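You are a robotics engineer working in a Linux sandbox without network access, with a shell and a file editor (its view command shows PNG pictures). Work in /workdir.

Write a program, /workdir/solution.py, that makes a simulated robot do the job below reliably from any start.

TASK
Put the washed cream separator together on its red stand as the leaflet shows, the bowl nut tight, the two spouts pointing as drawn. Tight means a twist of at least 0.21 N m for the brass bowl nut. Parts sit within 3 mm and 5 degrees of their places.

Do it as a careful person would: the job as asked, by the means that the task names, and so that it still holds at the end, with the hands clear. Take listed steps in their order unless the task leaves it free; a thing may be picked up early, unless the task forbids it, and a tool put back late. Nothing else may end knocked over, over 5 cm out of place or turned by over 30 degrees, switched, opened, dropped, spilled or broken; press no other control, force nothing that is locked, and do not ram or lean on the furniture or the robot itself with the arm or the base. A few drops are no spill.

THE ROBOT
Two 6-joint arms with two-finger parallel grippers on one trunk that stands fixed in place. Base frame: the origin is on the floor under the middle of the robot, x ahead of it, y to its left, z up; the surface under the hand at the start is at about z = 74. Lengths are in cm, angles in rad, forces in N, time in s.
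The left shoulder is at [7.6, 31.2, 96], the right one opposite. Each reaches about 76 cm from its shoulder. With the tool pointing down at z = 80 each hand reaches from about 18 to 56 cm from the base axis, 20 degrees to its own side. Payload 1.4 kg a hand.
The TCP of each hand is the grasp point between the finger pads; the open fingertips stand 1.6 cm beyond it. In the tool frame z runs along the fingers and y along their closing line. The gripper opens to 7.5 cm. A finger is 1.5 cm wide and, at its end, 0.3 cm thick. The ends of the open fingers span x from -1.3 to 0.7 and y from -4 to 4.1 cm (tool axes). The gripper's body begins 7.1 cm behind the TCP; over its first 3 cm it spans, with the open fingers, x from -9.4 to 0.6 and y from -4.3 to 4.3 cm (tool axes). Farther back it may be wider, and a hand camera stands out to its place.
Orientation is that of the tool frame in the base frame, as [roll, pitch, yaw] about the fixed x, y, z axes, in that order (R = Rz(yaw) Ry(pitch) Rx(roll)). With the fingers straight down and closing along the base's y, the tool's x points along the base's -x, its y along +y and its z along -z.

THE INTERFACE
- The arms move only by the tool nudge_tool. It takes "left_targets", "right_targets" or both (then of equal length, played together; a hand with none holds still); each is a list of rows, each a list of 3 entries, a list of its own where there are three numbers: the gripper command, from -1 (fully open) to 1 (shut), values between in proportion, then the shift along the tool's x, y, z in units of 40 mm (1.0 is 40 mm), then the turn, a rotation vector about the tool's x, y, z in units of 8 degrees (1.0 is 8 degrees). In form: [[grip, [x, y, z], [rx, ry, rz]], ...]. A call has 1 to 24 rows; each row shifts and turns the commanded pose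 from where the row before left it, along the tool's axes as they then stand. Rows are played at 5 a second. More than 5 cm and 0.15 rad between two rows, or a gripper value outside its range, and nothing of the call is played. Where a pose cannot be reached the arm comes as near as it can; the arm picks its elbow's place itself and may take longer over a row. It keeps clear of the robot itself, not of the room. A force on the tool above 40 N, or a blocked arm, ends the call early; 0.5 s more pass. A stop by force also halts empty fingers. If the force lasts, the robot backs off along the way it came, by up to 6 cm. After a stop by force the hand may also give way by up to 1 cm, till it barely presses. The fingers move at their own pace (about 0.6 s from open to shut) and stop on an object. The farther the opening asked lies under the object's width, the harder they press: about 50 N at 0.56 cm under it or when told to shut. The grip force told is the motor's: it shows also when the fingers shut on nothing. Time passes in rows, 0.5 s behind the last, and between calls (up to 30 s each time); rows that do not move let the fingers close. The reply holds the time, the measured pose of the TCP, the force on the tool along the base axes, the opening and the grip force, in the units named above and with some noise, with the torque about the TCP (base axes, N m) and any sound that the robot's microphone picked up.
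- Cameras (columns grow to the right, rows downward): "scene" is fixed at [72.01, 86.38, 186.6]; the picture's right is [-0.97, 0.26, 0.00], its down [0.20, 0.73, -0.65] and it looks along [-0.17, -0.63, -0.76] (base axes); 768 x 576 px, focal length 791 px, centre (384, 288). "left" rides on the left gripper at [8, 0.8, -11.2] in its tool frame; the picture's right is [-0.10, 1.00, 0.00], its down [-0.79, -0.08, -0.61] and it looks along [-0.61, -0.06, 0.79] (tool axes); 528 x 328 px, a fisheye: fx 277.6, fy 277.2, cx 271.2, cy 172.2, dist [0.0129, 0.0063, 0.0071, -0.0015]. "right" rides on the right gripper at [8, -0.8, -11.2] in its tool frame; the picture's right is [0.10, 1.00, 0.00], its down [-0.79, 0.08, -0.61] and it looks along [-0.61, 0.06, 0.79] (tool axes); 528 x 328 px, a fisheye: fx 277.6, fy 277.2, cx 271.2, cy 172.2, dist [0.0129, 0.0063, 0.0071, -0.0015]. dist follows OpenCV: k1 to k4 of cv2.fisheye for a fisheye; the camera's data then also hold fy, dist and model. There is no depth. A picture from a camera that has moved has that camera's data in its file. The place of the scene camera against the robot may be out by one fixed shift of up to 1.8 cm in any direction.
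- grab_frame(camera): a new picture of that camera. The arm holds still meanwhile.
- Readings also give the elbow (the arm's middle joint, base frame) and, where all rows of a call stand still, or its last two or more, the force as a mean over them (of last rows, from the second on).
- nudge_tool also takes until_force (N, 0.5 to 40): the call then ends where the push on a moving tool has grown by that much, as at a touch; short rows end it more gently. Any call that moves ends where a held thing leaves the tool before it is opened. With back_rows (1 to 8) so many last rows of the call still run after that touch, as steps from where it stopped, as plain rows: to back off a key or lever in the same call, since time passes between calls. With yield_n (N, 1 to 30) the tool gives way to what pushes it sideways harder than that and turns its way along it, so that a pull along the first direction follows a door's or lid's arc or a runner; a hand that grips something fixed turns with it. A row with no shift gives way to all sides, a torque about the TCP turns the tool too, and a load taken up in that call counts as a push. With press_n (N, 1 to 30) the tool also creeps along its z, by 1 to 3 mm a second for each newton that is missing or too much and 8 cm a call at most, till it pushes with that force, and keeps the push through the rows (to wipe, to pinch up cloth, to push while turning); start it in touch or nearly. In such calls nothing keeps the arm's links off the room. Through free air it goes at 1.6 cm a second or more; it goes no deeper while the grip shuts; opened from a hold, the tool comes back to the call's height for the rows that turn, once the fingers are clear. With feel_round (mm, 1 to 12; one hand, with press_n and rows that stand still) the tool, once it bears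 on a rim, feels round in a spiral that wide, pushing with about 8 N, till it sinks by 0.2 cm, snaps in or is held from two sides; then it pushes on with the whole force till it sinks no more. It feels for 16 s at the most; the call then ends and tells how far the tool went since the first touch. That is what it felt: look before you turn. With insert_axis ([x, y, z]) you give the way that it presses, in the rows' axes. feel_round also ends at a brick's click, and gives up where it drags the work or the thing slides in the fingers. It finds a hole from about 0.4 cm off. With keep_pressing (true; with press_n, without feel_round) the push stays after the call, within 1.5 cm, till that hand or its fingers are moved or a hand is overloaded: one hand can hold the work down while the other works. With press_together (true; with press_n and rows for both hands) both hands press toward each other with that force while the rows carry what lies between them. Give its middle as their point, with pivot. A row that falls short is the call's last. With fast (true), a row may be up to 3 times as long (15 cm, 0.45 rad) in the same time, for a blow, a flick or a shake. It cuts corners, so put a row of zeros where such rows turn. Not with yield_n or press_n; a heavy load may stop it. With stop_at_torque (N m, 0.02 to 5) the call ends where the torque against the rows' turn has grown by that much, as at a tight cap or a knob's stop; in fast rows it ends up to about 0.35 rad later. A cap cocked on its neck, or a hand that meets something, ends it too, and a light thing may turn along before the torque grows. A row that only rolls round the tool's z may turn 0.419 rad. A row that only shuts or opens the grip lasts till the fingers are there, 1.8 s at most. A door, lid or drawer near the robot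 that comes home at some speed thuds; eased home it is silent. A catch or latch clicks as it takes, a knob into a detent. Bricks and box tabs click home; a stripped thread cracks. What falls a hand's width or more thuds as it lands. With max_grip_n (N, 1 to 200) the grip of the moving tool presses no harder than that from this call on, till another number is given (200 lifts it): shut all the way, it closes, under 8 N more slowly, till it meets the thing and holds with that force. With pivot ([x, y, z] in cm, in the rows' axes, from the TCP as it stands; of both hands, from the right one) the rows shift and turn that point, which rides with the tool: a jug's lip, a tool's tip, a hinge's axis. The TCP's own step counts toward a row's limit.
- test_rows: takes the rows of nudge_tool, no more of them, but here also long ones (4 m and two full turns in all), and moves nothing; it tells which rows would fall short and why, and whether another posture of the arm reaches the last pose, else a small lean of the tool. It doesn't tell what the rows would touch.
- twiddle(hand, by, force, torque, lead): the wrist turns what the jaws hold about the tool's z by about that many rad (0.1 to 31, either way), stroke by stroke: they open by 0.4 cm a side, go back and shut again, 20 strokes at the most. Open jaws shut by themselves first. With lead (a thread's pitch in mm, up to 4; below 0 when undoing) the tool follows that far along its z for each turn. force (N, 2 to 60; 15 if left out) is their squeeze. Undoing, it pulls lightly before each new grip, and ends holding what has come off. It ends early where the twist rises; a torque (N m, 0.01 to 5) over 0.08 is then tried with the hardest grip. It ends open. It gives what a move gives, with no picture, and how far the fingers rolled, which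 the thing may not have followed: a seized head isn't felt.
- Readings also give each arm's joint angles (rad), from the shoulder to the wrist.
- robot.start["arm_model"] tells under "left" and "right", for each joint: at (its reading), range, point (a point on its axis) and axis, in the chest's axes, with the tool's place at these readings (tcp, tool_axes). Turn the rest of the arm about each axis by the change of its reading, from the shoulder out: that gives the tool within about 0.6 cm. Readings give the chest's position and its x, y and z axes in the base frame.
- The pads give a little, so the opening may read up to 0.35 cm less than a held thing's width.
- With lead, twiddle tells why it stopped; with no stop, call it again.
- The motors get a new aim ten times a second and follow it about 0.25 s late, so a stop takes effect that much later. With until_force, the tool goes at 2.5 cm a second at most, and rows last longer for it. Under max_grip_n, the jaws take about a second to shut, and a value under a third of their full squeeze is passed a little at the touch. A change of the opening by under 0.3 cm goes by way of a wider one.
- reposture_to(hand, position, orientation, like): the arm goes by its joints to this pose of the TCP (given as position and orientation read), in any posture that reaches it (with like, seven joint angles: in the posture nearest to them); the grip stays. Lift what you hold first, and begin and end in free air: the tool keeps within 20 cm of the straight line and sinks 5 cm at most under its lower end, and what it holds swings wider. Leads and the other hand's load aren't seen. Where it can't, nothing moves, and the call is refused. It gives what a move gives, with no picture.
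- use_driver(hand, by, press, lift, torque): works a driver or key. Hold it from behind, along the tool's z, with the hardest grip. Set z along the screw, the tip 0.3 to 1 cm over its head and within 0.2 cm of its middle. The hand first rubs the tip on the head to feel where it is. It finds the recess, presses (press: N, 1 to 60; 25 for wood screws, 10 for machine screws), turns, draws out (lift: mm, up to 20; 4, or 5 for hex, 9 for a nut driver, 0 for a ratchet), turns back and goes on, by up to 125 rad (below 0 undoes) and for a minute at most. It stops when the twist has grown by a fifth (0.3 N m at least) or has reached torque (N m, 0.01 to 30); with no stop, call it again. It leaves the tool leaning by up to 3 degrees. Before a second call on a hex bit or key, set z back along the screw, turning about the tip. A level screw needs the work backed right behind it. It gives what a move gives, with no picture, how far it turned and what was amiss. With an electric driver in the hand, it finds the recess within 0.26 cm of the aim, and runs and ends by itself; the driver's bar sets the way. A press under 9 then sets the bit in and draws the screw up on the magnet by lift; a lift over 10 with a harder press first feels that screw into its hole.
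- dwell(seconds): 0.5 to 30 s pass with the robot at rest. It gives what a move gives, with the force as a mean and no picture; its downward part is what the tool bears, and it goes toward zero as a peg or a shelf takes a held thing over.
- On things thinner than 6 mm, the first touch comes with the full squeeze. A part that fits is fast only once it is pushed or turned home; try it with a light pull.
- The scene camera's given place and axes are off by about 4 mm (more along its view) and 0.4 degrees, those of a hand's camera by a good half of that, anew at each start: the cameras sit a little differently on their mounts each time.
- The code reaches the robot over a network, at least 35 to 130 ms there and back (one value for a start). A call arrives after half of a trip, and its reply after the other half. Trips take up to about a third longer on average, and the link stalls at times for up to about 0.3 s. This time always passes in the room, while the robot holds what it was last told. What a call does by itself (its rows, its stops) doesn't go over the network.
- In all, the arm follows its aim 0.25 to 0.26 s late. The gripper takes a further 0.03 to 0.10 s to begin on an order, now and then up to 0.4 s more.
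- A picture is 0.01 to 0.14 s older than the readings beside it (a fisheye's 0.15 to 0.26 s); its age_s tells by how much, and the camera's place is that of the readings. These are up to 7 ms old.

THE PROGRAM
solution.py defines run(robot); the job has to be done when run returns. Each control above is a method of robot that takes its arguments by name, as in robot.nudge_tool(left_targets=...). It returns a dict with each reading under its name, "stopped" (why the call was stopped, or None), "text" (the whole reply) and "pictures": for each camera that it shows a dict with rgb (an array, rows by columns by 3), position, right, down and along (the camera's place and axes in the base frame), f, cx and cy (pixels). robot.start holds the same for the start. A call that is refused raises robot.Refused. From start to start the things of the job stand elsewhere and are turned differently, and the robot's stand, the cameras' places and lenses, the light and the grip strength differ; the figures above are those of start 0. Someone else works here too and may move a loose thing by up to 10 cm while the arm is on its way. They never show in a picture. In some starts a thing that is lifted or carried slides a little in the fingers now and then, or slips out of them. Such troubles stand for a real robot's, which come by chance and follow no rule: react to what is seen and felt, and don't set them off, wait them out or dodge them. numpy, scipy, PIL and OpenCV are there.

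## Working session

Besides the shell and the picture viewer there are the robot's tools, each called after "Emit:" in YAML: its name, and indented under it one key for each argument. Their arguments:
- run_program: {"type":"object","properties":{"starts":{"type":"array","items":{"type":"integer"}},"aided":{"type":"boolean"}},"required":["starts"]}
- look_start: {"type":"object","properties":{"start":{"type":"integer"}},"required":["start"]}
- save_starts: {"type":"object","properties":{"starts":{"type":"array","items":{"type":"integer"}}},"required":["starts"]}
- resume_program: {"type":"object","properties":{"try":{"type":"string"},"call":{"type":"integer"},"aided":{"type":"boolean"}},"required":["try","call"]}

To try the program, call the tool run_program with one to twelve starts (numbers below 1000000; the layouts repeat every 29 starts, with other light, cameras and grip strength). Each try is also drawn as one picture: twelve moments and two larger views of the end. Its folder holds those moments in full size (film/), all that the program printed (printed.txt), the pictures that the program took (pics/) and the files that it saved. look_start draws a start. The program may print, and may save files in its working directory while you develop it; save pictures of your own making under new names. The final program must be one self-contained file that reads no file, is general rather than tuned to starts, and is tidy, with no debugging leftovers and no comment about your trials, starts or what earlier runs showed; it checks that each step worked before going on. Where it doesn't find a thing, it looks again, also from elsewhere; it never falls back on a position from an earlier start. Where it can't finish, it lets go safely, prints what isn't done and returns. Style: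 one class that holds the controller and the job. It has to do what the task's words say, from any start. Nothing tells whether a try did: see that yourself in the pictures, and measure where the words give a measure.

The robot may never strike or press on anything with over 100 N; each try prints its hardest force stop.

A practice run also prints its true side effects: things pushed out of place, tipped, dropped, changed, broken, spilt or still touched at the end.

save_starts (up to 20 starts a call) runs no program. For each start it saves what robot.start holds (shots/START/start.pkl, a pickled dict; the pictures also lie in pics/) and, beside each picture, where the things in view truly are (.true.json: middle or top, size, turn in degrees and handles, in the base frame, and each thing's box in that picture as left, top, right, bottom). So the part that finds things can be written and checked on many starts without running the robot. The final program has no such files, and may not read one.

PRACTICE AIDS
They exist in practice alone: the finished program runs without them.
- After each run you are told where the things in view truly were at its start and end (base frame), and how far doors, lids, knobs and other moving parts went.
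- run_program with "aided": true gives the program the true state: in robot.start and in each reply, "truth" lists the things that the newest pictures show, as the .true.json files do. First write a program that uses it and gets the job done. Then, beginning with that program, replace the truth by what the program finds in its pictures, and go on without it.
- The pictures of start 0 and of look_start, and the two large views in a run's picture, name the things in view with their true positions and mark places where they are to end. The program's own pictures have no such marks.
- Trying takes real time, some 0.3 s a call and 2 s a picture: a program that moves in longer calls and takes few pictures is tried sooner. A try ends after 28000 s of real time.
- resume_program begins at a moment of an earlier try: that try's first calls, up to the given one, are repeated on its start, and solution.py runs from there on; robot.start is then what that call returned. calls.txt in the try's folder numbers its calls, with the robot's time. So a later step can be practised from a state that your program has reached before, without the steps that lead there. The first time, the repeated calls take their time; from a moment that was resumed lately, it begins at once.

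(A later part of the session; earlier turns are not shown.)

```bash
cd /workdir; cat src/d_find.py src/e_plan.py
```

```text
    # ------------------------------------------------------------ finding things

    def discover(self, view, kind, place):
        """Adds a thing that this view shows at this place; it shares the doubt about that camera."""
        self.locate(view)
        thing = self.add_thing(kind, place, (0.4, 0.4, 0.03))
        ray = place - view.pose[:3, 3]
        slopes = (np.outer(ray / ray[2], UP) - np.eye(3)) @ self.camera_slopes(view, place)[:3]
        slopes[:, thing.slot] = np.eye(3)
        self.spread[thing.slot] = slopes @ self.spread
        self.spread[:, thing.slot] = self.spread @ slopes.T
        return thing

    def agreement(self, views, source, kind, place):
        """How much all the views that show this place look like a thing of this kind standing there."""
        shape, total, weight = SHAPES[kind], 0.2, 0.5
        nearby = place + np.mgrid[-0.6:0.7:0.15, -0.6:0.7:0.15, :1].reshape(3, -1).T
        for view in views:
            if view is source or (any(view.found.values()) and any(source.found.values())):
                shown = 1 - self.hidden(view, place + surface_points(shape, 30) + 0.1 * UP, None).mean()
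                sharpness = view.focal[0] / np.linalg.norm(place - view.pose[:3, 3])
                share = np.clip(4 * shown - 2.4, 0, 1) * np.clip(sharpness / 2 - 1.4, 0, 1)
                if share > 0:
                    total += share * likeness(view, colour_map(view, LOOKS[kind].colour), shape, nearby).max()
                    weight += share
        return total / weight

    def is_free(self, kind, near, places):
        free = level_gap(places, places if near is None else near) < 16
        for other in self.standing():
            free &= level_gap(places, self.place(other)) > SHAPES[kind].radius + other.shape.radius - 0.6
        return free

    def missing(self, kind):
        return NEEDED[kind] - len(self.named(kind))

    def search(self, views, kinds=LOOKS, least=0.58, near=None):
        """Adds the missing things that these views show, anywhere or within reach of a shove from near."""
        finds = []
        for view in views:
            for other in views:
                self.locate(other)
            for kind in filter(self.missing, kinds):
                for foot in {LOOKS[kind].foot} if near is None else {LOOKS[kind].foot, 0}:
                    places = likely_places(view, kind, foot, partial(self.is_free, kind, near))
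                    finds += [(self.agreement(views, view, kind, find.place), kind, view, find.place)
                              for find in places[:2 * self.missing(kind) + 3] if find.merit > least]
            # Plain cases are settled at once; doubtful ones wait for all the views.
            sure = least if view is views[-1] else 0.76
            for merit, kind, source, place in sorted(finds, key=lambda find: -find[0]):
                if merit > sure and self.missing(kind) and self.is_free(kind, near, place):
                    thing = self.discover(source, kind, place)
                    for other in sorted(views, key=lambda other: other is not source):
                        self.examine(other, [thing])

    def note_bare_table(self, view):
        pixels = project(view, SPOTS)
        green = sample(colour_map(view, "table"), pixels[None])[0] > 0.5
        self.bare_table |= green & ~self.behind_arms(view, SPOTS)

    def look_round(self, lookouts):
        """Pictures from each hand, at these swings from the stand's direction, tilts and stand-offs."""
        views = []
        for hand in HANDS:
            stands = [self.place(stand) for stand in self.named("stand")] or [np.array([48.0, 0, TABLE])]
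            way = stands[0] - arm_base(hand)
            for swing, tilt, standoff in lookouts:
                swing = max(azimuth(way) * SIDE[hand] + swing * DEG, -65 * DEG)
                goal = self.around(hand, swing, np.clip(np.hypot(*way[:2]) - standoff, 27, 45), 101, tilt * DEG)
                if self.risk(hand, goal[None], 7.5)[0] < 0.9:
                    self.travel(hand, goal, rest=3)
                    views.append(self.look(hand))
            self.park(hand)
        return views

    def survey(self):
        """Finds the stand and the parts."""
        views = [self.take_view("scene", self.robot.start["pictures"]["scene"])]
        for hand in HANDS:
            self.park(hand)
        views.append(self.look("scene"))
        self.search(views, ["stand"])
        self.search(views, ["chamber", "yellow spout", "float"], least=0.7)
        views += self.look_round(LOOKOUTS[0])
        self.search(views)
        for view in views:
            self.note_bare_table(view)
        self.loose("stand")

    def find_again(self, view, thing):
        """Searches for a thing that this view missed, and for any neighbours that went with it."""
        views, near = [view, self.look("scene")], self.place(thing).copy()
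        for other in self.standing():
            sightings = [seen(each, other) for each in views]
            if other is thing or (False in sightings and True not in sightings and not other.fitted):
                self.forget(other)
        self.search(views, near=near)

    def approach(self, point, standoff=12):
        """Points the hand that gets there best at a place, so that its camera sees it from close by."""
        standoffs = standoff + np.array([0, 8, 16])[:, None, None]
        tools = pose(point, tool_axes(BEARINGS[:, None], TILTS[:13:2])) @ pose(-standoffs[..., None] * UP)
        wishes = 0.05 * standoffs + 0.4 * TILTS[:13:2]
        costs = np.array([penalty(self.risk(hand, tools, 7.5, carrying=None, alone=True)) + wishes
                          + 0.3 * wrap(bearing_of(tools) - azimuth(point - arm_base(hand))) ** 2
                          + 0.01 * level_gap(self.tool(hand)[:3, 3], point) for hand in HANDS])
        side, *best = np.unravel_index(costs.argmin(), costs.shape)
        hand = HANDS[side]
        self.park(OTHER[hand])
        self.arms[hand].grip = -1.0
        self.travel(hand, tools[tuple(best)], rest=3)
        return hand

    def look_near(self, place):
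        """Searches for missing things round a place."""
        for hand in HANDS:
            self.park(hand)
        self.search([self.look("scene"), self.look(self.approach(place, 22))], near=place)

    def loose(self, kind):
        """The things of this kind that are still to be fitted; looks from elsewhere until there is one."""
        for lookouts in (None, *LOOKOUTS):
            if lookouts:
                self.search(self.look_round(lookouts) + [self.look("scene")], least=0.5)
            if self.waiting(kind):
                return self.waiting(kind)
        raise Unfinished(f"the {kind} is nowhere to be seen")

    # ------------------------------------------------------------ planning

    def gaps(self, points, but=None, table=True):
        """How far points are from the things, their rests and the table."""
        gaps = points[..., 2] - (TABLE if table else 0)
        standing = [thing for thing in self.standing() if thing is not but]
        solids = [(thing.shape, self.thing_pose(thing)) for thing in standing]
        solids += [(shape, pose(place)) for shape, place in self.all_rests()]
        for shape, frame in solids:
            middle = transform(frame, shape.height / 2 * UP)[0]
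            near = ((points - middle) ** 2).sum(-1) < (np.hypot(shape.radius, shape.height / 2) + 7) ** 2
            gaps[near] = np.minimum(gaps[near], gap_to(shape, transform(inverse(frame), points[near])))
        for thing in standing:
            if thing.kind in PIPES:
                axis, radius = PIPES[thing.kind]
                gaps = np.minimum(gaps, distances(points, transform(self.thing_pose(thing), axis)).min(-1) - radius)
        return gaps

    def risk(self, hand, tools, opening, carrying=False, alone=False):
        """How close each pose comes to the arm's limits or to an obstacle: 0 is well clear, 1 just passable."""
        joints, spare = self.joints(hand, tools, rounds=4)
        margin = np.minimum(joints - JOINT_LOW, JOINT_HIGH - joints).min(-1)
        risk = np.max([closeness(margin, 0.05, 0.3), closeness(joints[..., 2], 0.33, 0.8),
                       closeness(spare, 0.4, 3)], 0)
        reachable = risk < 2
        tools, arm, other = tools[reachable], self.arms[hand], OTHER[hand]
        centres, radii, is_finger = arm_spheres(hand, tools, opening)
        least, ample = np.where(is_finger, 0.03, 0.5), np.where(is_finger, 0.4, 2.0)
        if carrying is not False:
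            least, ample = least + 0.4, ample + 2.5
        if carrying:
            load = transform(tools @ self.hold(hand), outer_points(arm.held.kind))
            centres = np.concatenate([centres, load], -2)
            radii, least, ample = (np.pad(v, (0, load.shape[-2]), constant_values=fill)
                                   for v, fill in ((radii, 0.2), (least, 0.4), (ample, 3)))
        outside = norm(np.maximum(np.maximum(PLATFORM[0] - centres, centres - PLATFORM[1]), 0))
        own_root = level_gap(transform(tools, np.array([8, 0, -11.6]))[..., 0, :], arm_base(hand))
        terms = [closeness(self.gaps(centres) - radii, least, ample).max(-1, initial=0),
                 closeness(outside - radii, 0, 2).max(-1, initial=0), closeness(own_root, 9, 13), risk[reachable]]
        if not alone:
            terms.append(crowding(centres, radii, arm_spheres(other, self.tool(other), self.width(other))))
        risk[reachable] = np.max(terms, 0)
        return risk

    def target(self, step, spot=None):
        """Where a step's part is to go: onto its carrier, or for the time being onto a spot of the table."""
        stand = self.named("stand")[0]
        target = Record(**vars(step), step=step, spot=spot, carrier=(self.named(step.onto) or [stand])[0],
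                        yaw=None if step.turn is None else stand.yaw + step.turn)
        if spot is not None:
            target.seat, target.drop = spot[2] - TABLE, max(0.1, step.drop)
            target.gates = (max(RESTS[step.kind].height if step.kind in RESTS else 0, target.seat + 1),)
            target.carrier, target.yaw, target.snug = None, None, False
        target.heights = TABLE + np.array([target.seat + target.drop, target.gates[0] + 2])
        return target

    def centre(self, target):
        """The middle of a target. Stacked parts have play, which is used to keep them over the stand."""
        if target.carrier and target.kind in STACKED_PARTS:
            return (self.place(target.carrier) + self.place(self.named("stand")[0])) / 2
        return self.place(target.carrier) if target.carrier else target.spot

    def station_cost(self, hand, centre, heights, turns, grips, opening):
        """What it costs to have a part at these heights over centre, for each of its turns and each grip."""
        places = np.array([(*centre[:2], height) for height in heights])
        tools = pose(places[:, None, None], spin(turns[:, None] * UP)[:, None]) @ grips
        risk = self.risk(hand, tools, opening, alone=True).max(0)
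        askew = wrap(bearing_of(tools[0]) - azimuth(centre - arm_base(hand)))
        return penalty(risk) + 0.08 * askew ** 2

    def plan(self, thing, target):
        """The best hand and grip with which to take a thing to a target, and which way the hand then points."""
        place, best = self.place(thing), Record(cost=np.inf)
        turn = 0.0 if target.yaw is None else target.yaw - thing.yaw
        left_to_turn = np.abs(wrap(BEARINGS - BEARINGS[:, None]))[..., None] * (target.yaw is not None)
        for short in (0.0, 1.0, 2.0, 3.0):
            for hand, way in product(HANDS, GRIPS[thing.kind]):
                if short > way.wall / 2.5 + 0.1 or level_gap(place, arm_base(hand)) > 82:
                    continue
                grips = grip_poses(way)
                rise = max(lift_for(thing), thing.shape.height - way.floor + 1)
                taking = self.station_cost(hand, place, place[2] + np.array([0, rise]), BEARINGS,
                                           grip_poses(way, short), way.opening)
                putting = self.station_cost(hand, self.centre(target), target.heights, BEARINGS + turn, grips,
                                            way.opening)
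                for failure in self.failures:
                    if (failure.thing.kind, failure.hand) == (thing.kind, hand):
                        taking += 0.4 * (np.abs(wrap(BEARINGS - failure.bearing)) < 15 * DEG)[:, None]
                tilts = np.resize(TILTS, len(grips))
                costs = (taking[:, None] + putting + 0.4 * (tilts - 30 * DEG) ** 2 + 1.5 * (tilts > way.steepest)
                         + 0.5 * short + way.dislike + 0.5 * (left_to_turn > 0.01) + 0.6 * left_to_turn)
                bearing, _, index = np.unravel_index(costs.argmin(), costs.shape)
                if costs.min() < best.cost:
                    best = Record(cost=costs.min(), hand=hand, thing=thing, way=way, bearing=BEARINGS[bearing],
                                  approach=grip_poses(way, short)[index], grip=grips[index])
            if best.cost < 2:
                break
        return best

    def free_spots(self, thing):
        """Spots of bare table with room for this thing and the fingers, the handiest first."""
        self.note_bare_table(self.look("scene"))
        bare = np.pad(self.bare_table.reshape(SPOT_GRID).astype(np.uint8), 1)
        room = cv2.distanceTransform(bare, cv2.DIST_L2, 0)[1:-1, 1:-1].ravel() - thing.shape.radius
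        span = np.hypot(*outer_points(thing.kind)[:, :2].T).max()
        clearance = np.min([self.gaps(SPOTS + height * UP, thing, table=False) for height in (1, 4)], 0) - span
        reach = np.array([np.abs(level_gap(SPOTS, arm_base(hand)) - 42) for hand in HANDS])
        costs = reach.min(0) + 0.2 * reach.max(0) - 2 * np.minimum(clearance, 6)
        spots = []
        for index in np.argsort(costs):
            if room[index] > 1 and clearance[index] > 1.5 and all(level_gap(SPOTS[index], s) > 8 for s in spots):
                spots.append(SPOTS[index])
        return spots[:10]

    def plan_relay(self, thing, step, later, spots):
        """The best of these spots to take a thing to first; later is the scene when its turn comes."""
        best = Record(cost=np.inf)
        for spot in spots:
            twin, target = later.imagined(), self.target(step, spot)
            twin.assume(twin.same(thing), target)
            onward = twin.plan(twin.same(thing), twin.target(step)).cost
            if onward < AWKWARD:
                plan = self.plan(thing, target)
                if plan.cost + onward < best.cost:
                    best = Record(cost=plan.cost + onward, plan=plan, target=target)
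        return best

    def best_yaw(self, hand, target):
        """The yaw at which the part, as it lies in the fingers, is best put down, and what that costs."""
        arm = self.arms[hand]
        offsets = np.arange(-180, 180, 5) * DEG
        costs = self.station_cost(hand, self.centre(target), target.heights, offsets + (target.yaw or 0),
                                  inverse(self.hold(hand))[None], arm.way.opening)[:, 0]
        wishes = (target.yaw is not None) * (0.8 * (np.abs(offsets) > 0.01) + 0.6 * np.abs(offsets))
        best = np.argmin(costs + wishes)
        return offsets[best] + (target.yaw or 0), costs[best]

    def plan_turning(self, base, nut):
        """The best way for one hand to steady the bowl by its flange while the other turns the nut in strokes."""
        best, way, turns = Record(cost=np.inf), GRIPS["nut"][0], spin(BEARINGS[:, None] * UP)[:, None]
        grips = grip_poses(way)[::2]
        for short, hand in product((0.0, 0.7, 1.4, 2.1), HANDS):
            if best.cost < 3 + short and hand == HANDS[0]:
                break
            holds = pose(self.place(base), turns) @ grip_poses(FLANGE_GRIP, short)[-2:]
            holding = self.risk(OTHER[hand], np.array([holds, holds @ pose(-5 * UP)]), 7.5, alone=True).max(0)
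            tools = pose(np.r_[self.place(base)[:2], TABLE + NUT_HOME], turns) @ grips
            turning = self.risk(hand, np.array([tools, raised(tools, 3)]), way.opening, alone=True).max(0)
            centres, radii, _ = arm_spheres(hand, tools[turning < 1.2], way.opening)
            for hold, risk in zip(holds[holding < 1.5], holding[holding < 1.5]):
                if penalty(risk) + 1.5 * short > best.cost:
                    continue
                risks = turning.copy()
                near = crowding(centres, radii, arm_spheres(OTHER[hand], hold, 7.5))
                risks[turning < 1.2] = np.maximum(turning[turning < 1.2], near)
                for steps in range(2, 13):
                    worst = np.max([np.roll(risks, k, 0) for k in range(steps + 1)], 0)
                    costs = penalty(risk) + 1.5 * short + 2 * penalty(worst) + 12 / steps
                    start, index = np.unravel_index(costs.argmin(), costs.shape)
                    if costs.min() < best.cost:
                        best = Record(cost=costs.min(), hand=hand, hold=pose(-self.place(base)) @ hold,
                                      grip=grips[index], start=BEARINGS[start], stroke=BEARINGS[steps])
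        return best

    def route(self, hand, start, goal):
        """The legs of the safest short way between two poses, and its highest risk."""
        base, top = arm_base(hand), max(start[2, 3], goal[2, 3])

        def drawn_in(end, height, back):
            out = (end[:3, 3] - base) * [1, 1, 0]
            back = np.clip(np.linalg.norm(out) - 30, 0, back)
            return pose((height - end[2, 3]) * UP - back * unit(out)) @ end

        routes = []
        for rise, back, manner in product((0, 3, 6, 10, 15), (0, 5, 12, 25, 99), ("slant", "upright", "low")):
            first, last = (drawn_in(end, rise + (min(top, max(end[2, 3], 98)) if manner == "low" else top), back)
                           for end in (start, goal))
            over_start, over_goal = (drawn_in(end, top + rise if manner == "upright" else end[2, 3], 0)
                                     for end in (start, goal))
            middle = sweep(hand, first, last) if back == 99 else line(first, last)
            legs = [line(start, over_start), line(over_start, first), middle, line(last, over_goal), line(over_goal, goal)]
            routes.append([leg for leg in legs if leg_length(leg) > 0.01] or [middle])
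        best = Record(cost=np.inf)
        for legs in sorted(routes, key=lambda legs: sum(map(leg_length, legs))):
            lengths = np.array([leg_length(leg) for leg in legs])
            if 0.05 * lengths.sum() > best.cost:
                break
            risks = self.risk(hand, np.array(legs), self.width(hand), carrying=self.arms[hand].held and True)
            cost = lengths @ (0.05 + penalty(risks).mean(1))
            if cost < best.cost:
                best = Record(cost=cost, legs=legs, risk=risks.max())
        return best
```

```bash
cd /workdir; cat src/f_motion.py; cat src/g_job.py | head -230
```

```text
    # ------------------------------------------------------------ moving

    def play(self, hand, rows, **guards):
        """Plays rows; True if all of them ran."""
        arm = self.arms[hand]
        for first in range(0, len(rows), 24):
            try:
                self.readings = self.robot.nudge_tool(**{hand + "_targets": rows[first:first + 24]}, **guards)
            except self.robot.Refused as refusal:
                raise Unfinished(f"a move was refused ({refusal})") from refusal
            short = any(words in self.readings["text"] for words in ("out of reach", "would meet"))
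            if self.readings["stopped"] or short:
                arm.aim, arm.lead = self.reading(hand), np.zeros(6)
                if arm.held and "left the tool" in self.readings["text"]:
                    raise Mishap(f"the {arm.held.kind} has slipped out of the fingers")
                return False
        return True

    def move(self, hand, *legs, pace=3.0, rest=1, lead="none", **guards):
        """Takes the tool along these legs at pace cm a row; a single pose is reached in a straight line.

        The soft arm trails its command. lead says how far the command is to stay ahead of it:
        "none", "same" as in the last move, or "now" for as far as it is at present.
        """
        arm = self.arms[hand]
        start, rows = self.tool(hand, arm.aim), []
        if lead != "same":
            arm.lead = step_between(self.tool(hand), start) * (lead == "now")
        for leg in legs:
            path = line(start, stepped(leg, arm.lead)) if leg.ndim == 2 else stepped(leg, arm.lead)
            steps = step_between(path[:-1], path[1:])
            offsets = joints_for(hand, path)[0] - self.joints(hand, path)[0]
            # The arm's error follows a change of posture slowly, so such a change gets more rows.
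            effort = np.max([np.abs(np.diff(offsets, axis=0)).max(1) / 0.016,
                             norm(steps[:, :3]) / pace,
                             norm(steps[:, 3:]) / 0.12 + 1e-4], 0)
            effort = np.r_[0, np.cumsum(effort)]
            marks = np.interp(np.linspace(0, effort[-1], int(effort[-1] + 2))[1:], effort, np.arange(len(path)))
            index = np.minimum(marks.astype(int), len(steps) - 1)
            poses = stepped(path[index], (marks - index)[:, None] * steps[index])
            for aim in arm_chain(hand, self.joints(hand, poses)[0])[0]:
                row = step_between(np.eye(4), inverse(arm.aim) @ aim)
                parts = int(max(np.linalg.norm(row[:3]) / 4.8, np.linalg.norm(row[3:]) / 0.145)) + 1
                for aim in stepped(arm.aim, np.linspace(0, 1, parts + 1)[1:, None] * step_between(arm.aim, aim)):
                    row = step_between(np.eye(4), inverse(arm.aim) @ aim)
                    rows.append([arm.grip, (row[:3] / 4).tolist(), (row[3:] / (8 * DEG)).tolist()])
                    arm.aim = aim
            start = path[-1]
        return self.play(hand, rows + [[arm.grip, [0, 0, 0], [0, 0, 0]]] * rest, **guards)

    def miss(self, hand, goal):
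        return step_between(self.tool(hand), goal)

    def settle(self, hand, goal, tolerance=0.07, rounds=4):
        """Corrects the tool's pose until it is this close to the goal, unless that makes it worse."""
        before = np.inf
        for _ in range(rounds):
            miss = np.linalg.norm(self.miss(hand, goal) * [1, 1, 0.5, 4, 4, 2])
            if miss < tolerance or miss > 1.5 * before + 0.3:
                return
            self.move(hand, goal, pace=0.5, lead="now")
            before = miss

    def push(self, hand, shift, **guards):
        """Shifts the command by a little, wherever the tool is."""
        arm = self.arms[hand]
        row = [arm.grip, (shift @ arm.aim[:3, :3] / 12).tolist(), [0, 0, 0]]
        arm.aim = pose(shift) @ arm.aim
        self.play(hand, [row] * 3, **guards)

    def travel(self, hand, goal, rest=2):
        """Takes the tool round all known obstacles to the goal."""
        for _ in range(3):
            if self.move(hand, *self.route(hand, self.tool(hand, self.arms[hand].aim), goal).legs, rest=rest):
                return
            if self.readings["stopped"]:
                break
        raise Mishap(f"the {hand} arm stopped on its way")

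    def open_to(self, hand, width):
        self.arms[hand].grip = float(np.clip(1 - width / 3.75, -1, 1))
        self.play(hand, [[self.arms[hand].grip, [0, 0, 0], [0, 0, 0]]])

    def shut(self, hand, force):
        self.arms[hand].grip = 1.0
        self.play(hand, [[1.0, [0, 0, 0], [0, 0, 0]]] * 2, max_grip_n=force)

    def around(self, hand, swing, reach, height, tilt):
        """A tool pose in the arm's own plane; swing counts outward from straight ahead."""
        place = arm_base(hand) * [1, 1, 0] + reach * heading(swing * SIDE[hand]) + height * UP
        return pose(place, tool_axes(swing * SIDE[hand], tilt))

    def park(self, hand):
        goal = self.around(hand, 65 * DEG, 26, 100, 8 * DEG)
        if np.linalg.norm(self.miss(hand, goal)[:3]) > 4:
            self.arms[hand].grip = -1.0
            self.travel(hand, goal)

    # ------------------------------------------------------------ picking up

    def pick(self, plan):
        """Takes a part as planned and lifts it clear."""
        hand, thing, way, arm = plan.hand, plan.thing, plan.way, self.arms[plan.hand]
        clear, yaw = thing.shape.height - way.floor, thing.yaw

        def grasp(height=0.0):
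            return pose(self.place(thing) + height * UP, spin(plan.bearing * UP)) @ plan.approach

        self.park(OTHER[hand])
        arm.grip = 1 - way.opening / 3.75
        for _ in range(3):
            self.travel(hand, grasp(clear + 2), rest=3)
            view = self.look(hand)
            if not (seen(view, thing) or thing.fitted):
                self.find_again(view, thing)
                raise Mishap(f"the {thing.kind} is not where it was")
            if abs(wrap(thing.yaw - yaw)) > 8 * DEG:
                raise Mishap(f"the {thing.kind} points another way than it seemed")
            if np.linalg.norm(self.miss(hand, grasp(clear + 2))[:3]) < 1.2:
                break
        self.move(hand, grasp(clear + 0.4), pace=0.8, lead="now")
        self.settle(hand, grasp(clear + 0.4), tolerance=0.15)
        arrived = self.move(hand, grasp(), pace=0.6, lead="now", until_force=16)
        if arrived:
            self.settle(hand, grasp(), tolerance=0.12, rounds=2)
            self.shut(hand, way.force)
        if not arrived or abs(self.width(hand) - way.width) > 0.5:
            self.open_to(hand, way.opening)
            self.move(hand, grasp(clear + 2), pace=1)
            self.doubt(thing, 0.6, 0.1)
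            raise Mishap(f"the fingers missed the {thing.kind}")
        lift = lift_for(thing)
        if not thing.fitted:
            thing.home = self.place(thing).copy()
        self.take_up(hand, thing, way, inverse(plan.grip) @ pose(axes=spin((thing.yaw - plan.bearing) * UP)))
        self.move(hand, raised(self.tool(hand), lift), pace=0.8, rest=3, lead="now")
        self.check_hold(hand)
        if not way.wall and self.thing_pose(thing)[2, 3] < (self.tool(hand) @ arm.grasp)[2, 3] - 1:
            raise Mishap(f"the {thing.kind} has slid down in the fingers")

    def take_up(self, hand, thing, way, grasp):
        """Notes that the hand now holds this thing, about like this."""
        arm = self.arms[hand]
        arm.held, arm.way, arm.grasp = thing, way, grasp
        self.fade(hand, SLIDE, 0, SLIDE_SPREAD)
        self.assume(thing, None)
        thing.yaw_doubt += 8 * DEG

    def holds(self, hand):
        """Measures how the part lies in the fingers, large ones also from afar; False if it is gone."""
        arm = self.arms[hand]
        if self.width(hand) < arm.way.width - 1:
            return False
        sightings = [seen(self.look(hand), arm.held)]
        if arm.held.kind in LARGE_PARTS or not sightings[0]:
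            sightings.append(seen(self.look("scene"), arm.held))
        arm.hold_seen = any(sightings)
        return arm.hold_seen or not arm.way.wall

    def check_hold(self, hand):
        if not self.holds(hand):
            raise Mishap(f"the {self.arms[hand].held.kind} has slipped out of the fingers")

    # ------------------------------------------------------------ putting down

    def lower(self, hand, target, aside):
        """Lowers the held part onto its target, passing each narrow place with care; True if it got there."""
        arm = self.arms[hand]
        yaw, floor = self.best_yaw(hand, target)[0], target.seat + target.drop

        def goal(height, offset=np.zeros(3)):
            place = np.r_[self.centre(target)[:2] + aside, TABLE + height] + offset
            return pose(place, spin(yaw * UP)) @ inverse(self.hold(hand))

        for _ in range(3):
            self.travel(hand, goal(target.gates[0] + 2), rest=3)
            self.check_hold(hand)
            if np.linalg.norm(self.miss(hand, goal(target.gates[0] + 2)) * [1, 1, 0.7, 6, 6, 6]) < 1.3:
                break
        if target.carrier and not arm.hold_seen:
            raise Mishap(f"it cannot be seen how the {target.kind} lies in the fingers")
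        for gate in target.gates:
            self.move(hand, goal(gate + 0.5), pace=0.5, rest=3, lead="now", until_force=18)
            if gate == target.gates[0]:
                self.check_hold(hand)
            self.settle(hand, goal(gate + 0.35))
        for _ in range(2):
            free = (self.move(hand, goal(floor + 0.3), pace=0.4, rest=2, lead="now", until_force=18)
                    and self.miss(hand, goal(floor + 0.3))[2] > -0.3)
            self.move(hand, goal(floor - 0.1), pace=0.3, rest=3, lead="now" if free else "same", until_force=18)
            if target.snug or self.miss(hand, goal(floor))[2] < -0.25:
                turns = np.linspace(0, 6 * np.pi, 37)
                spiral = 0.22 * np.sin(turns / 6)[:, None] * heading(turns)
                self.move(hand, goal(floor - 0.1, spiral), pace=0.12, rest=3, lead="same", until_force=18)
            felt = self.thing_pose(arm.held)[2, 3]
            for thing in self.things:
                self.doubt(thing, 0.08 * bool(thing.fitted and thing.kind in STACKED_PARTS))
            self.check_hold(hand)
            frame = self.thing_pose(arm.held)
            height = max(frame[2, 3], felt - 0.15) - TABLE
            if height < floor + 0.3 and lean(frame) < 8 * DEG:
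                self.settle(hand, goal(floor), tolerance=0.1, rounds=3 * (target.kind in LARGE_PARTS))
                return True
            if height > target.gates[-1] - 0.1:
                break
            self.move(hand, goal(height), pace=0.3)
        return False

    def let_go(self, hand, target):
        """Opens the fingers, and takes the part to stand at its target."""
        arm = self.arms[hand]
        thing = arm.held
        thing.yaw, thing.yaw_doubt = azimuth(self.thing_pose(thing)[:3, 0]), thing.yaw_doubt + 2 * DEG
        self.open_to(hand, arm.way.opening)
        arm.held = None
        self.assume(thing, target)

    def misfit(self, thing, hand):
        """How far from its seat a fitted part is seen, with 1 as the most that will do; None if it is not seen."""
        step, stand = thing.fitted, self.named("stand")[0]
        self.set_place(thing, self.place(thing), (0.15, 0.15, 0.3), stand)
        thing.wobble = 4 * DEG
        views = [self.look(hand, [thing])]
        if thing.kind in LARGE_PARTS or not seen(views[0], thing):
            views.append(self.look("scene", [thing]))
        views = [view for view in views if seen(view, thing)]
        thing.wobble = 0.0
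        if not views:
            return None
        leaning = min(lean(view.fits[thing.slot.start].pose) for view in views)
        for view in views:
            self.examine(view, [thing] if leaning < 3 * DEG and thing.kind in STACKED_PARTS else [])
        aside = level_gap(self.place(thing), self.centre(self.target(step)))
        return max(leaning / step.sway, (self.place(thing)[2] - self.place(stand)[2] - step.seat) / 0.3,
                   aside / (0.22 if thing.kind in STACKED_PARTS else 0.45))

    def inspect(self, thing, hand, tolerance):
        """Notes whether a fitted part is seen to sit right; one without play is then known to be just there."""
        misfit = self.misfit(thing, hand)
        if misfit is not None:
            if misfit < tolerance and thing.kind not in STACKED_PARTS:
                self.assume(thing, self.target(thing.fitted))
            thing.seated = bool(misfit < tolerance)

    def confirm(self, thing):
        """Whether a fitted part sits right. One not yet seen is looked at from afar, and searched for if it is gone."""
        for standoff in (12, 20):
            if thing.seated is None:
                self.inspect(thing, self.approach(self.place(thing) + thing.shape.height / 2 * UP, standoff), 1.3)
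        if thing.seated is None:
            self.forget(thing)
            self.look_near(np.r_[self.place(thing)[:2], TABLE])
            raise Mishap(f"the {thing.kind} is not seen in its seat")
        return thing.seated

    def put(self, hand, target):
        """Brings the held part to its target and lets go; where it is caught, it tries a little to each side."""
        arm = self.arms[hand]
        thing = arm.held
        for tries, aside in enumerate(((0, 0), (0, 0), (0.15, 0), (-0.15, 0), (0, 0.15), (0, -0.15))):
            if self.lower(hand, target, aside):
                self.let_go(hand, target)
                if thing.fitted:
                    self.inspect(thing, hand, 1 + 0.2 * tries)
                if thing.seated is not False:
                    return self.withdraw(hand, thing, target)
                self.shut(hand, arm.way.force)
                self.take_up(hand, thing, arm.way, self.hold(hand))
            rise = TABLE + target.gates[0] + 2 - self.thing_pose(thing)[2, 3]
            self.move(hand, raised(self.tool(hand), rise), pace=0.8)
        raise Mishap(f"the {thing.kind} does not go in")

    def withdraw(self, hand, thing, target):
        """Raises the open hand clear of the part that it has put down."""
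        top = TABLE + max(target.gates[0], target.seat + thing.shape.height)
        tips = transform(self.tool(hand), FINGERTIP)[0, 2]
        self.move(hand, raised(self.tool(hand), top + 1.5 - tips), pace=1, rest=3, lead="now")

    def set_down(self, hand, step):
        """Puts the held part out of the hand: back on its rest, or on a free spot of the table."""
        thing = self.arms[hand].held
        spots = [] if thing.kind in RESTS else self.free_spots(thing)
        targets = [self.target(step, spot) for spot in spots or [thing.home]]
        self.put(hand, min(targets, key=lambda target: self.best_yaw(hand, target)[1]))

    def recover(self, step):
        """Frees the hands after a mishap, and looks for a part that has been lost."""
        for hand in HANDS:
            thing = self.arms[hand].held
            if thing and self.holds(hand):
                self.set_down(hand, step)
            elif thing:
                last, target = self.thing_pose(thing)[:3, 3], self.target(step)
                self.let_go(hand, target)
                self.move(hand, raised(self.tool(hand), 3), pace=1)
                if level_gap(last, self.centre(target)) > 2:
                    self.forget(thing)
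                    self.look_near(np.r_[last[:2], TABLE])

    # ------------------------------------------------------------ the bowl nut

    def steady_bowl(self, hand, base, hold):
        """Grips the bowl by the flange of its base, so that it cannot spin on the stand."""
        def grasp(back=0.0):
            return pose(self.place(base)) @ hold @ pose(-back * UP)

        self.arms[hand].grip = -1.0
        self.travel(hand, grasp(6), rest=3)
        self.look(hand)
        self.move(hand, grasp(3.5), pace=0.8, rest=3, lead="now")
        self.look(hand)
        self.settle(hand, grasp(3.5), tolerance=0.1)
        if self.move(hand, grasp(), pace=0.6, lead="now", until_force=18):
            self.settle(hand, grasp(), tolerance=0.15, rounds=1)
        self.shut(hand, FLANGE_GRIP.force)
        if abs(self.width(hand) - FLANGE_GRIP.width) > 0.6:
            raise Mishap("the fingers missed the bowl's flange")
        self.push(hand, -0.5 * UP, until_force=15)

    def screw(self, plan, base, nut):
        """Turns the nut stroke by stroke until it is down and has taken the twist twice running."""
        hand, way, stops, higher = plan.hand, GRIPS["nut"][0], 0, 0.0

        def home():
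            return self.place(base)[2] - base.fitted.seat + NUT_HOME

        def on_nut(shares, height=0.0):
```

```bash
cd /workdir; tail -n +231 src/g_job.py; cat dev/exp.py dev/lib.py dev/prof2.py dev/k5.py dev/mk.py dev/tr.py dev/ov.py
```

```text
            """The tool along a stroke, which also brings the nut over the middle of the base."""
            shares = np.asarray(shares, float)[..., None]
            place = self.place(nut) + shares * (self.place(base) - self.place(nut)) * [1, 1, 0]
            return pose(place + (height + higher) * UP, spin((plan.start - shares * plan.stroke) * UP)) @ plan.grip

        self.arms[hand].grip = 1 - way.opening / 3.75
        self.travel(hand, on_nut(0, 3), rest=3)
        self.look(hand)
        self.move(hand, on_nut(0), pace=0.6, lead="now", until_force=18)
        for _ in range(int(11 * 2 * np.pi / plan.stroke)):
            self.settle(hand, on_nut(0), tolerance=0.12, rounds=2)
            self.shut(hand, NUT_GRIP)
            if not -0.4 < self.width(hand) - way.width < 0.7 or higher > 0.5:
                raise Mishap("the fingers missed the nut")
            if self.width(hand) > way.width + 0.2:  # they are on the hood's neck
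                self.open_to(hand, way.opening)
                higher += 0.15
                continue
            self.move(hand, on_nut(np.linspace(0, 1, 13), -0.2), rest=2, lead="now", stop_at_torque=NUT_TWIST)
            twisted = "torque" in (self.readings["stopped"] or "")
            done = wrap(plan.start - bearing_of(self.tool(hand))) / plan.stroke
            self.open_to(hand, way.opening)
            height = max(self.place(nut)[2] - NUT_PITCH * done * plan.stroke / (2 * np.pi), home())
            self.set_place(nut, np.r_[self.place(base)[:2], height], (0.2, 0.2, 0.03), base)
            self.move(hand, on_nut(np.linspace(done, 0, 13)), rest=3)
            self.look(hand)
            stops = stops + 1 if twisted and self.place(nut)[2] < home() + 0.4 else 0
            if stops == 2:
                return
        raise Mishap("the nut does not come tight")

    def tighten(self):
        """Screws the nut down with one hand while the other steadies the bowl."""
        bowl = base, _, _, nut = [self.named(kind)[0] for kind in ("base", "ring", "hood", "nut")]
        for _ in range(3):
            plan = self.plan_turning(base, nut)
            turner, steadier = plan.hand, OTHER[plan.hand]
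            self.park(turner)
            try:
                self.steady_bowl(steadier, base, plan.hold)
                for thing in bowl:
                    thing.wobble = 2 * DEG
                return self.screw(plan, base, nut)
            except Mishap as mishap:
                print(f"Trying again: {mishap}.")
            finally:
                self.open_to(turner, 6)
                self.move(turner, raised(self.tool(turner), 3), pace=1)
                self.park(turner)
                self.push(steadier, 0.5 * UP)
                self.open_to(steadier, 7.5)
                self.move(steadier, self.tool(steadier) @ pose(-6 * UP), pace=0.8, lead="now")
                for thing in bowl:
                    thing.wobble = 0.0
        raise Unfinished("the bowl nut could not be tightened")

    # ------------------------------------------------------------ the job

    def carry(self, plan, target):
        if plan.cost > IMPOSSIBLE:
            raise Mishap(f"no hand can reach the {target.kind}")
        try:
            self.pick(plan)
        except Mishap:
            self.failures.append(plan)
            raise
        self.put(plan.hand, target)

    def fetch_early(self):
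        """Moves the parts to a better place that the growing separator would bar the way to."""
        later = self.imagined()
        for step in LEAFLET:
            for thing in later.waiting(step.kind)[:1]:
                cost = later.plan(thing, later.target(step)).cost
                spots = self.free_spots(self.same(thing)) if cost > AWKWARD else []
                relay = self.plan_relay(self.same(thing), step, later, spots)
                if relay.cost < cost - 1:
                    try:
                        self.carry(relay.plan, relay.target)
                    except Mishap as mishap:
                        print(f"Left for later: {mishap}.")
                        self.recover(step)
                later.assume(thing, later.target(step))

    def pointing_error(self, thing):
        """How far a fitted part's pipe is from the way that the leaflet shows."""
        if thing.fitted.turn is None:
            return 0.0
        stand = self.named("stand")[0]
        for marked in (stand, thing):
            for lookout in range(3):
                if marked.yaw_doubt > DEG:
                    self.look(self.approach(self.place(marked) + 4 * UP, 10 + 5 * lookout))
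        if max(stand.yaw_doubt, thing.yaw_doubt) > 20 * DEG:
            raise Unfinished(f"it cannot be seen which way the {thing.kind} has to point")
        return abs(wrap(thing.yaw - stand.yaw - thing.fitted.turn))

    def fit(self, step):
        """Carries out one step of the leaflet, and again as long as the result is not right."""
        for tries in range(9):
            try:
                self.recover(step)
                placed = [thing for thing in self.things if thing.fitted == step]
                if placed and self.confirm(placed[0]) and self.pointing_error(placed[0]) < (1.8 + 0.3 * tries) * DEG:
                    return
                thing, target = (placed or self.loose(step.kind))[0], self.target(step)
                plan = self.plan(thing, target)
                spots = self.free_spots(thing) if plan.cost > AWKWARD and not placed else []
                relay = self.plan_relay(thing, step, self, spots)
                if relay.cost < plan.cost - 1:
                    plan, target = relay.plan, relay.target
                self.carry(plan, target)
            except Mishap as mishap:
                print(f"Trying again: {mishap}.")
        raise Unfinished(f"the {step.kind} could not be fitted")

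    def stand_down(self, step):
        """Puts down what is still held and takes both hands clear."""
        for action in (partial(self.recover, step), *(partial(self.park, hand) for hand in HANDS)):
            try:
                action()
            except (Mishap, Unfinished) as trouble:
                print(f"While clearing away: {trouble}.")

    def run(self):
        steps = list(LEAFLET)
        try:
            self.survey()
            self.fetch_early()
            while steps:
                self.fit(steps[0])
                if steps[0].kind == "nut":
                    self.tighten()
                steps.pop(0)
            print("The cream separator is put together.")
        except (Mishap, Unfinished) as trouble:
            print(f"Stopped: {trouble}. Not done: {', '.join(step.kind for step in steps)}.")
        self.stand_down((steps or LEAFLET)[0])

import pickle, time, base64, os, sys, traceback
np.set_printoptions(suppress=True,linewidth=220,precision=2)
NAMES={'bowl base':'base','black sealing ring':'ring','disc holder':'holder','bowl hood':'hood','white milk spout':'white spout','yellow cream spout':'yellow spout','blue float chamber':'chamber','orange float':'float','milk tank':'tank','brass bowl nut':'nut','black tank stopper':'plug'}
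def truth_list(T):
    out=[]
    for t in (T['things'] if isinstance(T,dict) else T):
        if 'foot_top_z' not in t or 'yaw' not in t or 'centre' not in t: continue
        p=np.array(t['centre'][:2]+t['foot_top_z'][:1]); a=np.radians(t['yaw'])
        if 'spout' in t['name']: p-=2.85*heading(a)
        out.append((NAMES.get(t['name'],t['name']),p,a,t))
    return out
TR=open('trace.txt','w',buffering=1)
def T(*a): _print(*a,file=TR)
import builtins; _print=builtins.print
def print(*a,**k):
    _print(*a,**k)
    if TR is not sys.stdout: T('PRINT',*a)
def f2(v,n=2): return '('+' '.join(f'{x:.{n}f}' for x in np.ravel(v))+')'
class Rec:
    def __init__(s,r): s.r=r; s.start=r.start; s.log=[('start',{},r.start,None)]; s.Refused=r.Refused; s.A=None; s.n0=0; s.truth=[]; s.views=[]
    def __getattr__(s,n):
        def f(**k):
            snap=s.A.snap() if n=='grab_frame' and s.A else None
            r=getattr(s.r,n)(**k); s.log.append((n,k,r,snap))
            if n=='grab_frame': s.truth=truth_list(r.get('truth',[]))
            return r
        return f
def _slim(o):
    return Record(**{k:v for k,v in vars(o).items() if k!='shape'})
class P_(pickle.Pickler):
    def persistent_id(s,o):
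        if isinstance(o,Record) and hasattr(o,'gaps'):
            for k,v in SHAPES.items():
                if v is o: return ('S',k)
            for k,v in RESTS.items():
                if v is o: return ('R',k)
class U_(pickle.Unpickler):
    def persistent_load(s,i): return (SHAPES if i[0]=='S' else RESTS)[i[1]]
def unsnap(b,robot=None,cls=None):
    import io; cls=cls or Exp; A=cls.__new__(cls); A.__dict__.update(U_(io.BytesIO(b)).load()); A.robot=robot; return A
class Exp(Assembler):
    def snap(s):
        import io; b=io.BytesIO(); P_(b).dump({k:v for k,v in s.__dict__.items() if k not in('robot','readings')}|{'readings':{k:v for k,v in s.readings.items() if k!='pictures'}}); return b.getvalue()
    def n(s): return s.robot.n0+len(s.robot.log)-1
    def ckpt(s,tag): open(f'ck_{tag}_{s.n()}.pkl','wb').write(s.snap()); T('CK',tag,s.n())
    def true_of(s,t):
        p=s.thing_pose(t)[:3,3]; c=[x for x in s.robot.truth if x[0]==t.kind]
        return min(c,key=lambda x:np.linalg.norm(x[1]-p)) if c else None
    def versus(s,t):
        F=s.thing_pose(t); x=s.true_of(t); o=f'{t.kind}{f2(F[:3,3])}'
        if lean(F)>.001: o+=f' lean{lean(F)/DEG:.1f}'
        if t.kind in('stand',*PIPES): o+=f' yaw{azimuth(F[:3,0])/DEG:.1f}±{t.yaw_doubt/DEG:.1f}'
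        if x: o+=f' TRUE{f2(x[1]-F[:3,3])} tilt{x[3]["tilt"]}'+(f' yaw{x[3]["yaw"]}' if t.kind in (*PIPES,'nut') else '')
        if t.kind=='nut': o+=''.join(f' base{f2(b[1],1)} t{b[3]["tilt"]} y{b[3]["yaw"]}' for b in s.robot.truth if b[0]=='base')
        return o
    def note(s,h): 
        r=s.readings; return f"F{f2(r[h+'_wrist_force'],0)} Tz{r[h+'_ft_torque'][2]}/{r[OTHER[h]+'_ft_torque'][2]} w{r[h+'_width']} g{r[h+'_grip_force']} "+' '.join(l[:150] for l in r['text'].split('\n') if not l.startswith(('left_','right_','chest','time','left j','right j','stops so','truth','left j','right j')))
    def move(s,h,*legs,**k):
        ok=super().move(h,*legs,**k); g=legs[-1] if legs[-1].ndim==2 else legs[-1][-1]; e=s.miss(h,g)
        T(s.n(),' ',h[0],sys._getframe(1).f_code.co_name,f2(g[:3,3],1),'miss',f2(e[:3]),f2(e[3:]/DEG,1),s.note(h)); return ok
    def shut(s,h,f): super().shut(h,f); T(s.n(),' ',h[0],'shut',s.note(h))
    def open_to(s,h,w): super().open_to(h,w); T(s.n(),' ',h[0],'open',s.note(h))
    def route(s,h,a,b):
        t=time.time(); r=super().route(h,a,b); T('    route risk %.2f legs %d top %.0f %.1fs'%(r.risk,len(r.legs),max(l[:,2,3].max() for l in r.legs),time.time()-t)); return r
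    def plan(s,t,target):
        t0=time.time(); p=super().plan(t,target)
        if p.cost<1e9 and not getattr(s,'quiet',0): T('PLAN',t.kind,p.hand,'cost %.2f tilt %.0f askew %.0f floor %.1f'%(p.cost,np.arccos(-p.grip[2,2])/DEG,wrap(p.bearing-azimuth(s.place(t)-arm_base(p.hand)))/DEG,p.way.floor),f2(p.approach[:3,3],1),'%.1fs'%(time.time()-t0))
        return p
    def plan_turning(s,b,n):
        t0=time.time(); p=super().plan_turning(b,n); az=lambda h:azimuth(s.place(b)-arm_base(h)); s.focus=n
        T('TURNPLAN cost %.1f turner %s tilt %.0f from %.0f by %.0f | hold tilt %.0f askew %.0f back %.1f'%(p.cost,p.hand,np.arccos(-p.grip[2,2])/DEG,wrap(p.start-az(p.hand))/DEG,p.stroke/DEG,np.arccos(-p.hold[2,2])/DEG,wrap(bearing_of(p.hold)-az(OTHER[p.hand]))/DEG,np.hypot(*p.hold[:2,3])),'%.1fs'%(time.time()-t0)); return p
    def pick(s,p): s.focus=p.thing; super().pick(p)
    def misfit(s,t,h):
        s.focus=t; n=s.n(); m=super().misfit(t,h); o=s.place(t)-s.place(s.named('stand')[0])
        T('MISFIT',t.kind,m if m is None else '%.2f'%m,f2(o-t.fitted.seat*UP),'lean',f2([lean(v.fits[t.slot.start].pose)/DEG for v in s.robot.views[n-s.n():] if seen(v,t)],1),s.versus(t)); return m
    def confirm(s,t):
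        if t.seated is None and t.kind in ('ring',*INNER_PARTS):
            for so in (12,20):
                if t.seated is None: s.inspect(t,s.approach(s.place(t)+t.shape.height/2*UP,so),1.3)
            if t.seated is None: print('UNSEEN',t.kind); s.assume(t,s.target(t.fitted)); t.seated=True
        return super().confirm(t)
    def lower(s,h,target,aside):
        r=super().lower(h,target,aside); T('LOWER',target.kind,r,aside); return r
    def pointing_error(s,t):
        e=super().pointing_error(t); st=s.named('stand')[0]
        if t.kind in PIPES: T('POINT %.1f stand %.1f±%.1f'%(e/DEG,st.yaw/DEG,st.yaw_doubt/DEG),s.versus(t))
        return e
    def fit(s,step): T('STEP',step.kind,'t %.0f'%s.readings['time_s']); super().fit(step); s.ckpt(str(LEAFLET.index(step)))
    def plan_relay(s,t,step,later,spots):
        if not spots: return super().plan_relay(t,step,later,spots)
        t0=time.time(); s.quiet=True; later.quiet=True; r=super().plan_relay(t,step,later,spots); s.quiet=False; later.quiet=False
        T('RELAY',t.kind,len(spots),'cost %.1f'%r.cost,f2(r.target.spot,0) if r.cost<1e9 else '','%.0fs'%(time.time()-t0)); return r
    def look(s,c,also=()):
        t0=time.time(); v=super().look(c,also); s.robot.views=s.robot.views[-3:]+[v]; sc=lambda t:('%.2f'%v.fits[t.slot.start].score if v.fits.get(t.slot.start) else '-')
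        f=getattr(s,'focus',None)
        T(s.n(),'LOOK',c,'ok',sum(x is True for x in v.found.values()),'lost',[t.kind+sc(t) for t in s.things if seen(v,t) is False],*([seen(v,f),sc(f),s.versus(f)] if f else []))
        return v
def run(robot):
    R=Rec(robot)
    if CK:
        A=unsnap(base64.b64decode(CK),R); R.n0=CKN; A.readings=robot.start
    else: A=Exp(R)
    R.A=A; t0=time.time()
    try: job(A)
    except Exception: e=traceback.format_exc(); T(e); print(e[-400:])
    finally: pickle.dump(R.log,open('log.pkl','wb')); print('calls',A.n(),'real %.0f'%(time.time()-t0),'cpu %.0f'%time.process_time())
import pickle,json,glob,sys,time,os
sys.path.insert(0,'/workdir/dev')
from mont import mont
_s=''.join(open(f).read() for f in sorted(glob.glob('/workdir/src/[a-m]_*.py')))+open('/workdir/dev/exp.py').read().replace("open('trace.txt','w',buffering=1)","sys.stdout")
open('/workdir/v/all.py','w').write(_s)
exec(compile(_s,'/workdir/v/all.py','exec'))
def shot_truth(s):
    out=[]
    for f in glob.glob(f'/workdir/shots/{s}/pics/*.true.json'):
        for t in truth_list(json.load(open(f))['things']):
            if not any(o[0]==t[0] and np.linalg.norm(o[1]-t[1])<1 for o in out): out.append(t[:3])
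    return out
def overlay(A,view,sc=2,gam=.7,things=None):
    im=cv2.resize((255*(view.rgb[...,::-1]/255.)**gam).astype(np.uint8),None,fx=sc,fy=sc,interpolation=cv2.INTER_CUBIC)
    for t in things or A.things:
        P,_=A.tracer(view,t)(A.thing_pose(t))
        for u in np.round((project(view,P)+.5)*sc-.5).astype(int): im[u[1],u[0]]=(255,0,255)
    return im
def rundir(run): return glob.glob(f'/workdir/runs/{run}' if '_' in run else f'/workdir/runs/{run}*')[0]
_L={}
def getlog(run):
    if run not in _L: _L[run]=pickle.load(open(rundir(run)+'/log.pkl','rb'))
    return _L[run]
class Fake:
    n0=0; log=[0]; truth=[]; views=[]
    def __init__(s,r): s.r=r; s.truth=truth_list(r.get('truth',[]))
    def grab_frame(s,camera): return s.r
def at_view(run,i,cls=None):
    n,k,r,snap=getlog(run)[i]; return unsnap(snap,Fake(r),cls or Assembler),k['camera']
def replay_views(run):
    for i,(n,k,r,snap) in enumerate(getlog(run)):
        if n=='grab_frame' and snap: yield (i,*at_view(run,i))
def bright(im,g=.6): return (255*(im[...,::-1]/255.)**g).astype(np.uint8)
from lib import *
import cProfile,pstats
L=getlog(sys.argv[1])
class Replay:
    Refused=KeyError
    def __init__(s): s.i=0; s.start=L[0][2]
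    def nxt(s,name):
        s.i+=1; assert L[s.i][0]==name,(s.i,name); return L[s.i][2]
    def grab_frame(s,camera): return s.nxt('grab_frame')
    def nudge_tool(s,**k): return s.nxt('nudge_tool')
A=Assembler(Replay())
pr=cProfile.Profile(); t0=time.process_time(); pr.enable()
try: A.run()
except AssertionError as e: print(e)
pr.disable(); print('cpu',time.process_time()-t0,A.robot.i)
pstats.Stats(pr).sort_stats('cumtime').print_stats(45)
pstats.Stats(pr).sort_stats('tottime').print_stats(22)
def job(A):
    A.run(); A.focus=None; A.look('scene'); st=A.place(A.named('stand')[0])
    for t in A.things: T('END',A.versus(t),f2(A.place(t)-st))
import sys,glob,base64
s=''.join(open(f).read() for f in sorted(glob.glob('/workdir/src/[a-m]_*.py')))+open('/workdir/dev/exp.py').read()+open(sys.argv[1]).read()
if len(sys.argv)>2:
    f=glob.glob(sys.argv[2])[0]; n=int(f[:-4].split('_')[-1]); print(f,'call',n); s+=f"\nCK={base64.b64encode(open(f,'rb').read())!r}\nCKN={n}\n"
else: s+="\nCK=None\n"
open('/workdir/solution.py','w').write(s); compile(s,'s','exec')
import sys,pickle,numpy as np
L=pickle.load(open(f'/workdir/runs/{sys.argv[1]}/log.pkl','rb'))
for i in map(int,sys.argv[3:]):
    T=L[i][2].get('truth',[]); T=T['things'] if isinstance(T,dict) else T
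    for t in T:
        if any(k in t['name'] for k in sys.argv[2].split(',')): print(i,{k:v for k,v in t.items() if k not in('box','size','handles')})
from lib import *
# ov.py run cols scale call...   (overlay after look; negative call = raw)
ims=[]
for i in map(int,sys.argv[4:]):
    A,c=at_view(sys.argv[1],abs(i)); v=A.look(c); sc=float(sys.argv[3])
    im=overlay(A,v,sc) if i>0 else cv2.resize(bright(v.rgb,.7),None,fx=sc,fy=sc,interpolation=cv2.INTER_CUBIC)
    cv2.putText(im,str(abs(i)),(4,16),0,.6,(0,255,255),1); ims.append(im)
mont(ims,'/workdir/v/a.jpg',int(sys.argv[2]))
```

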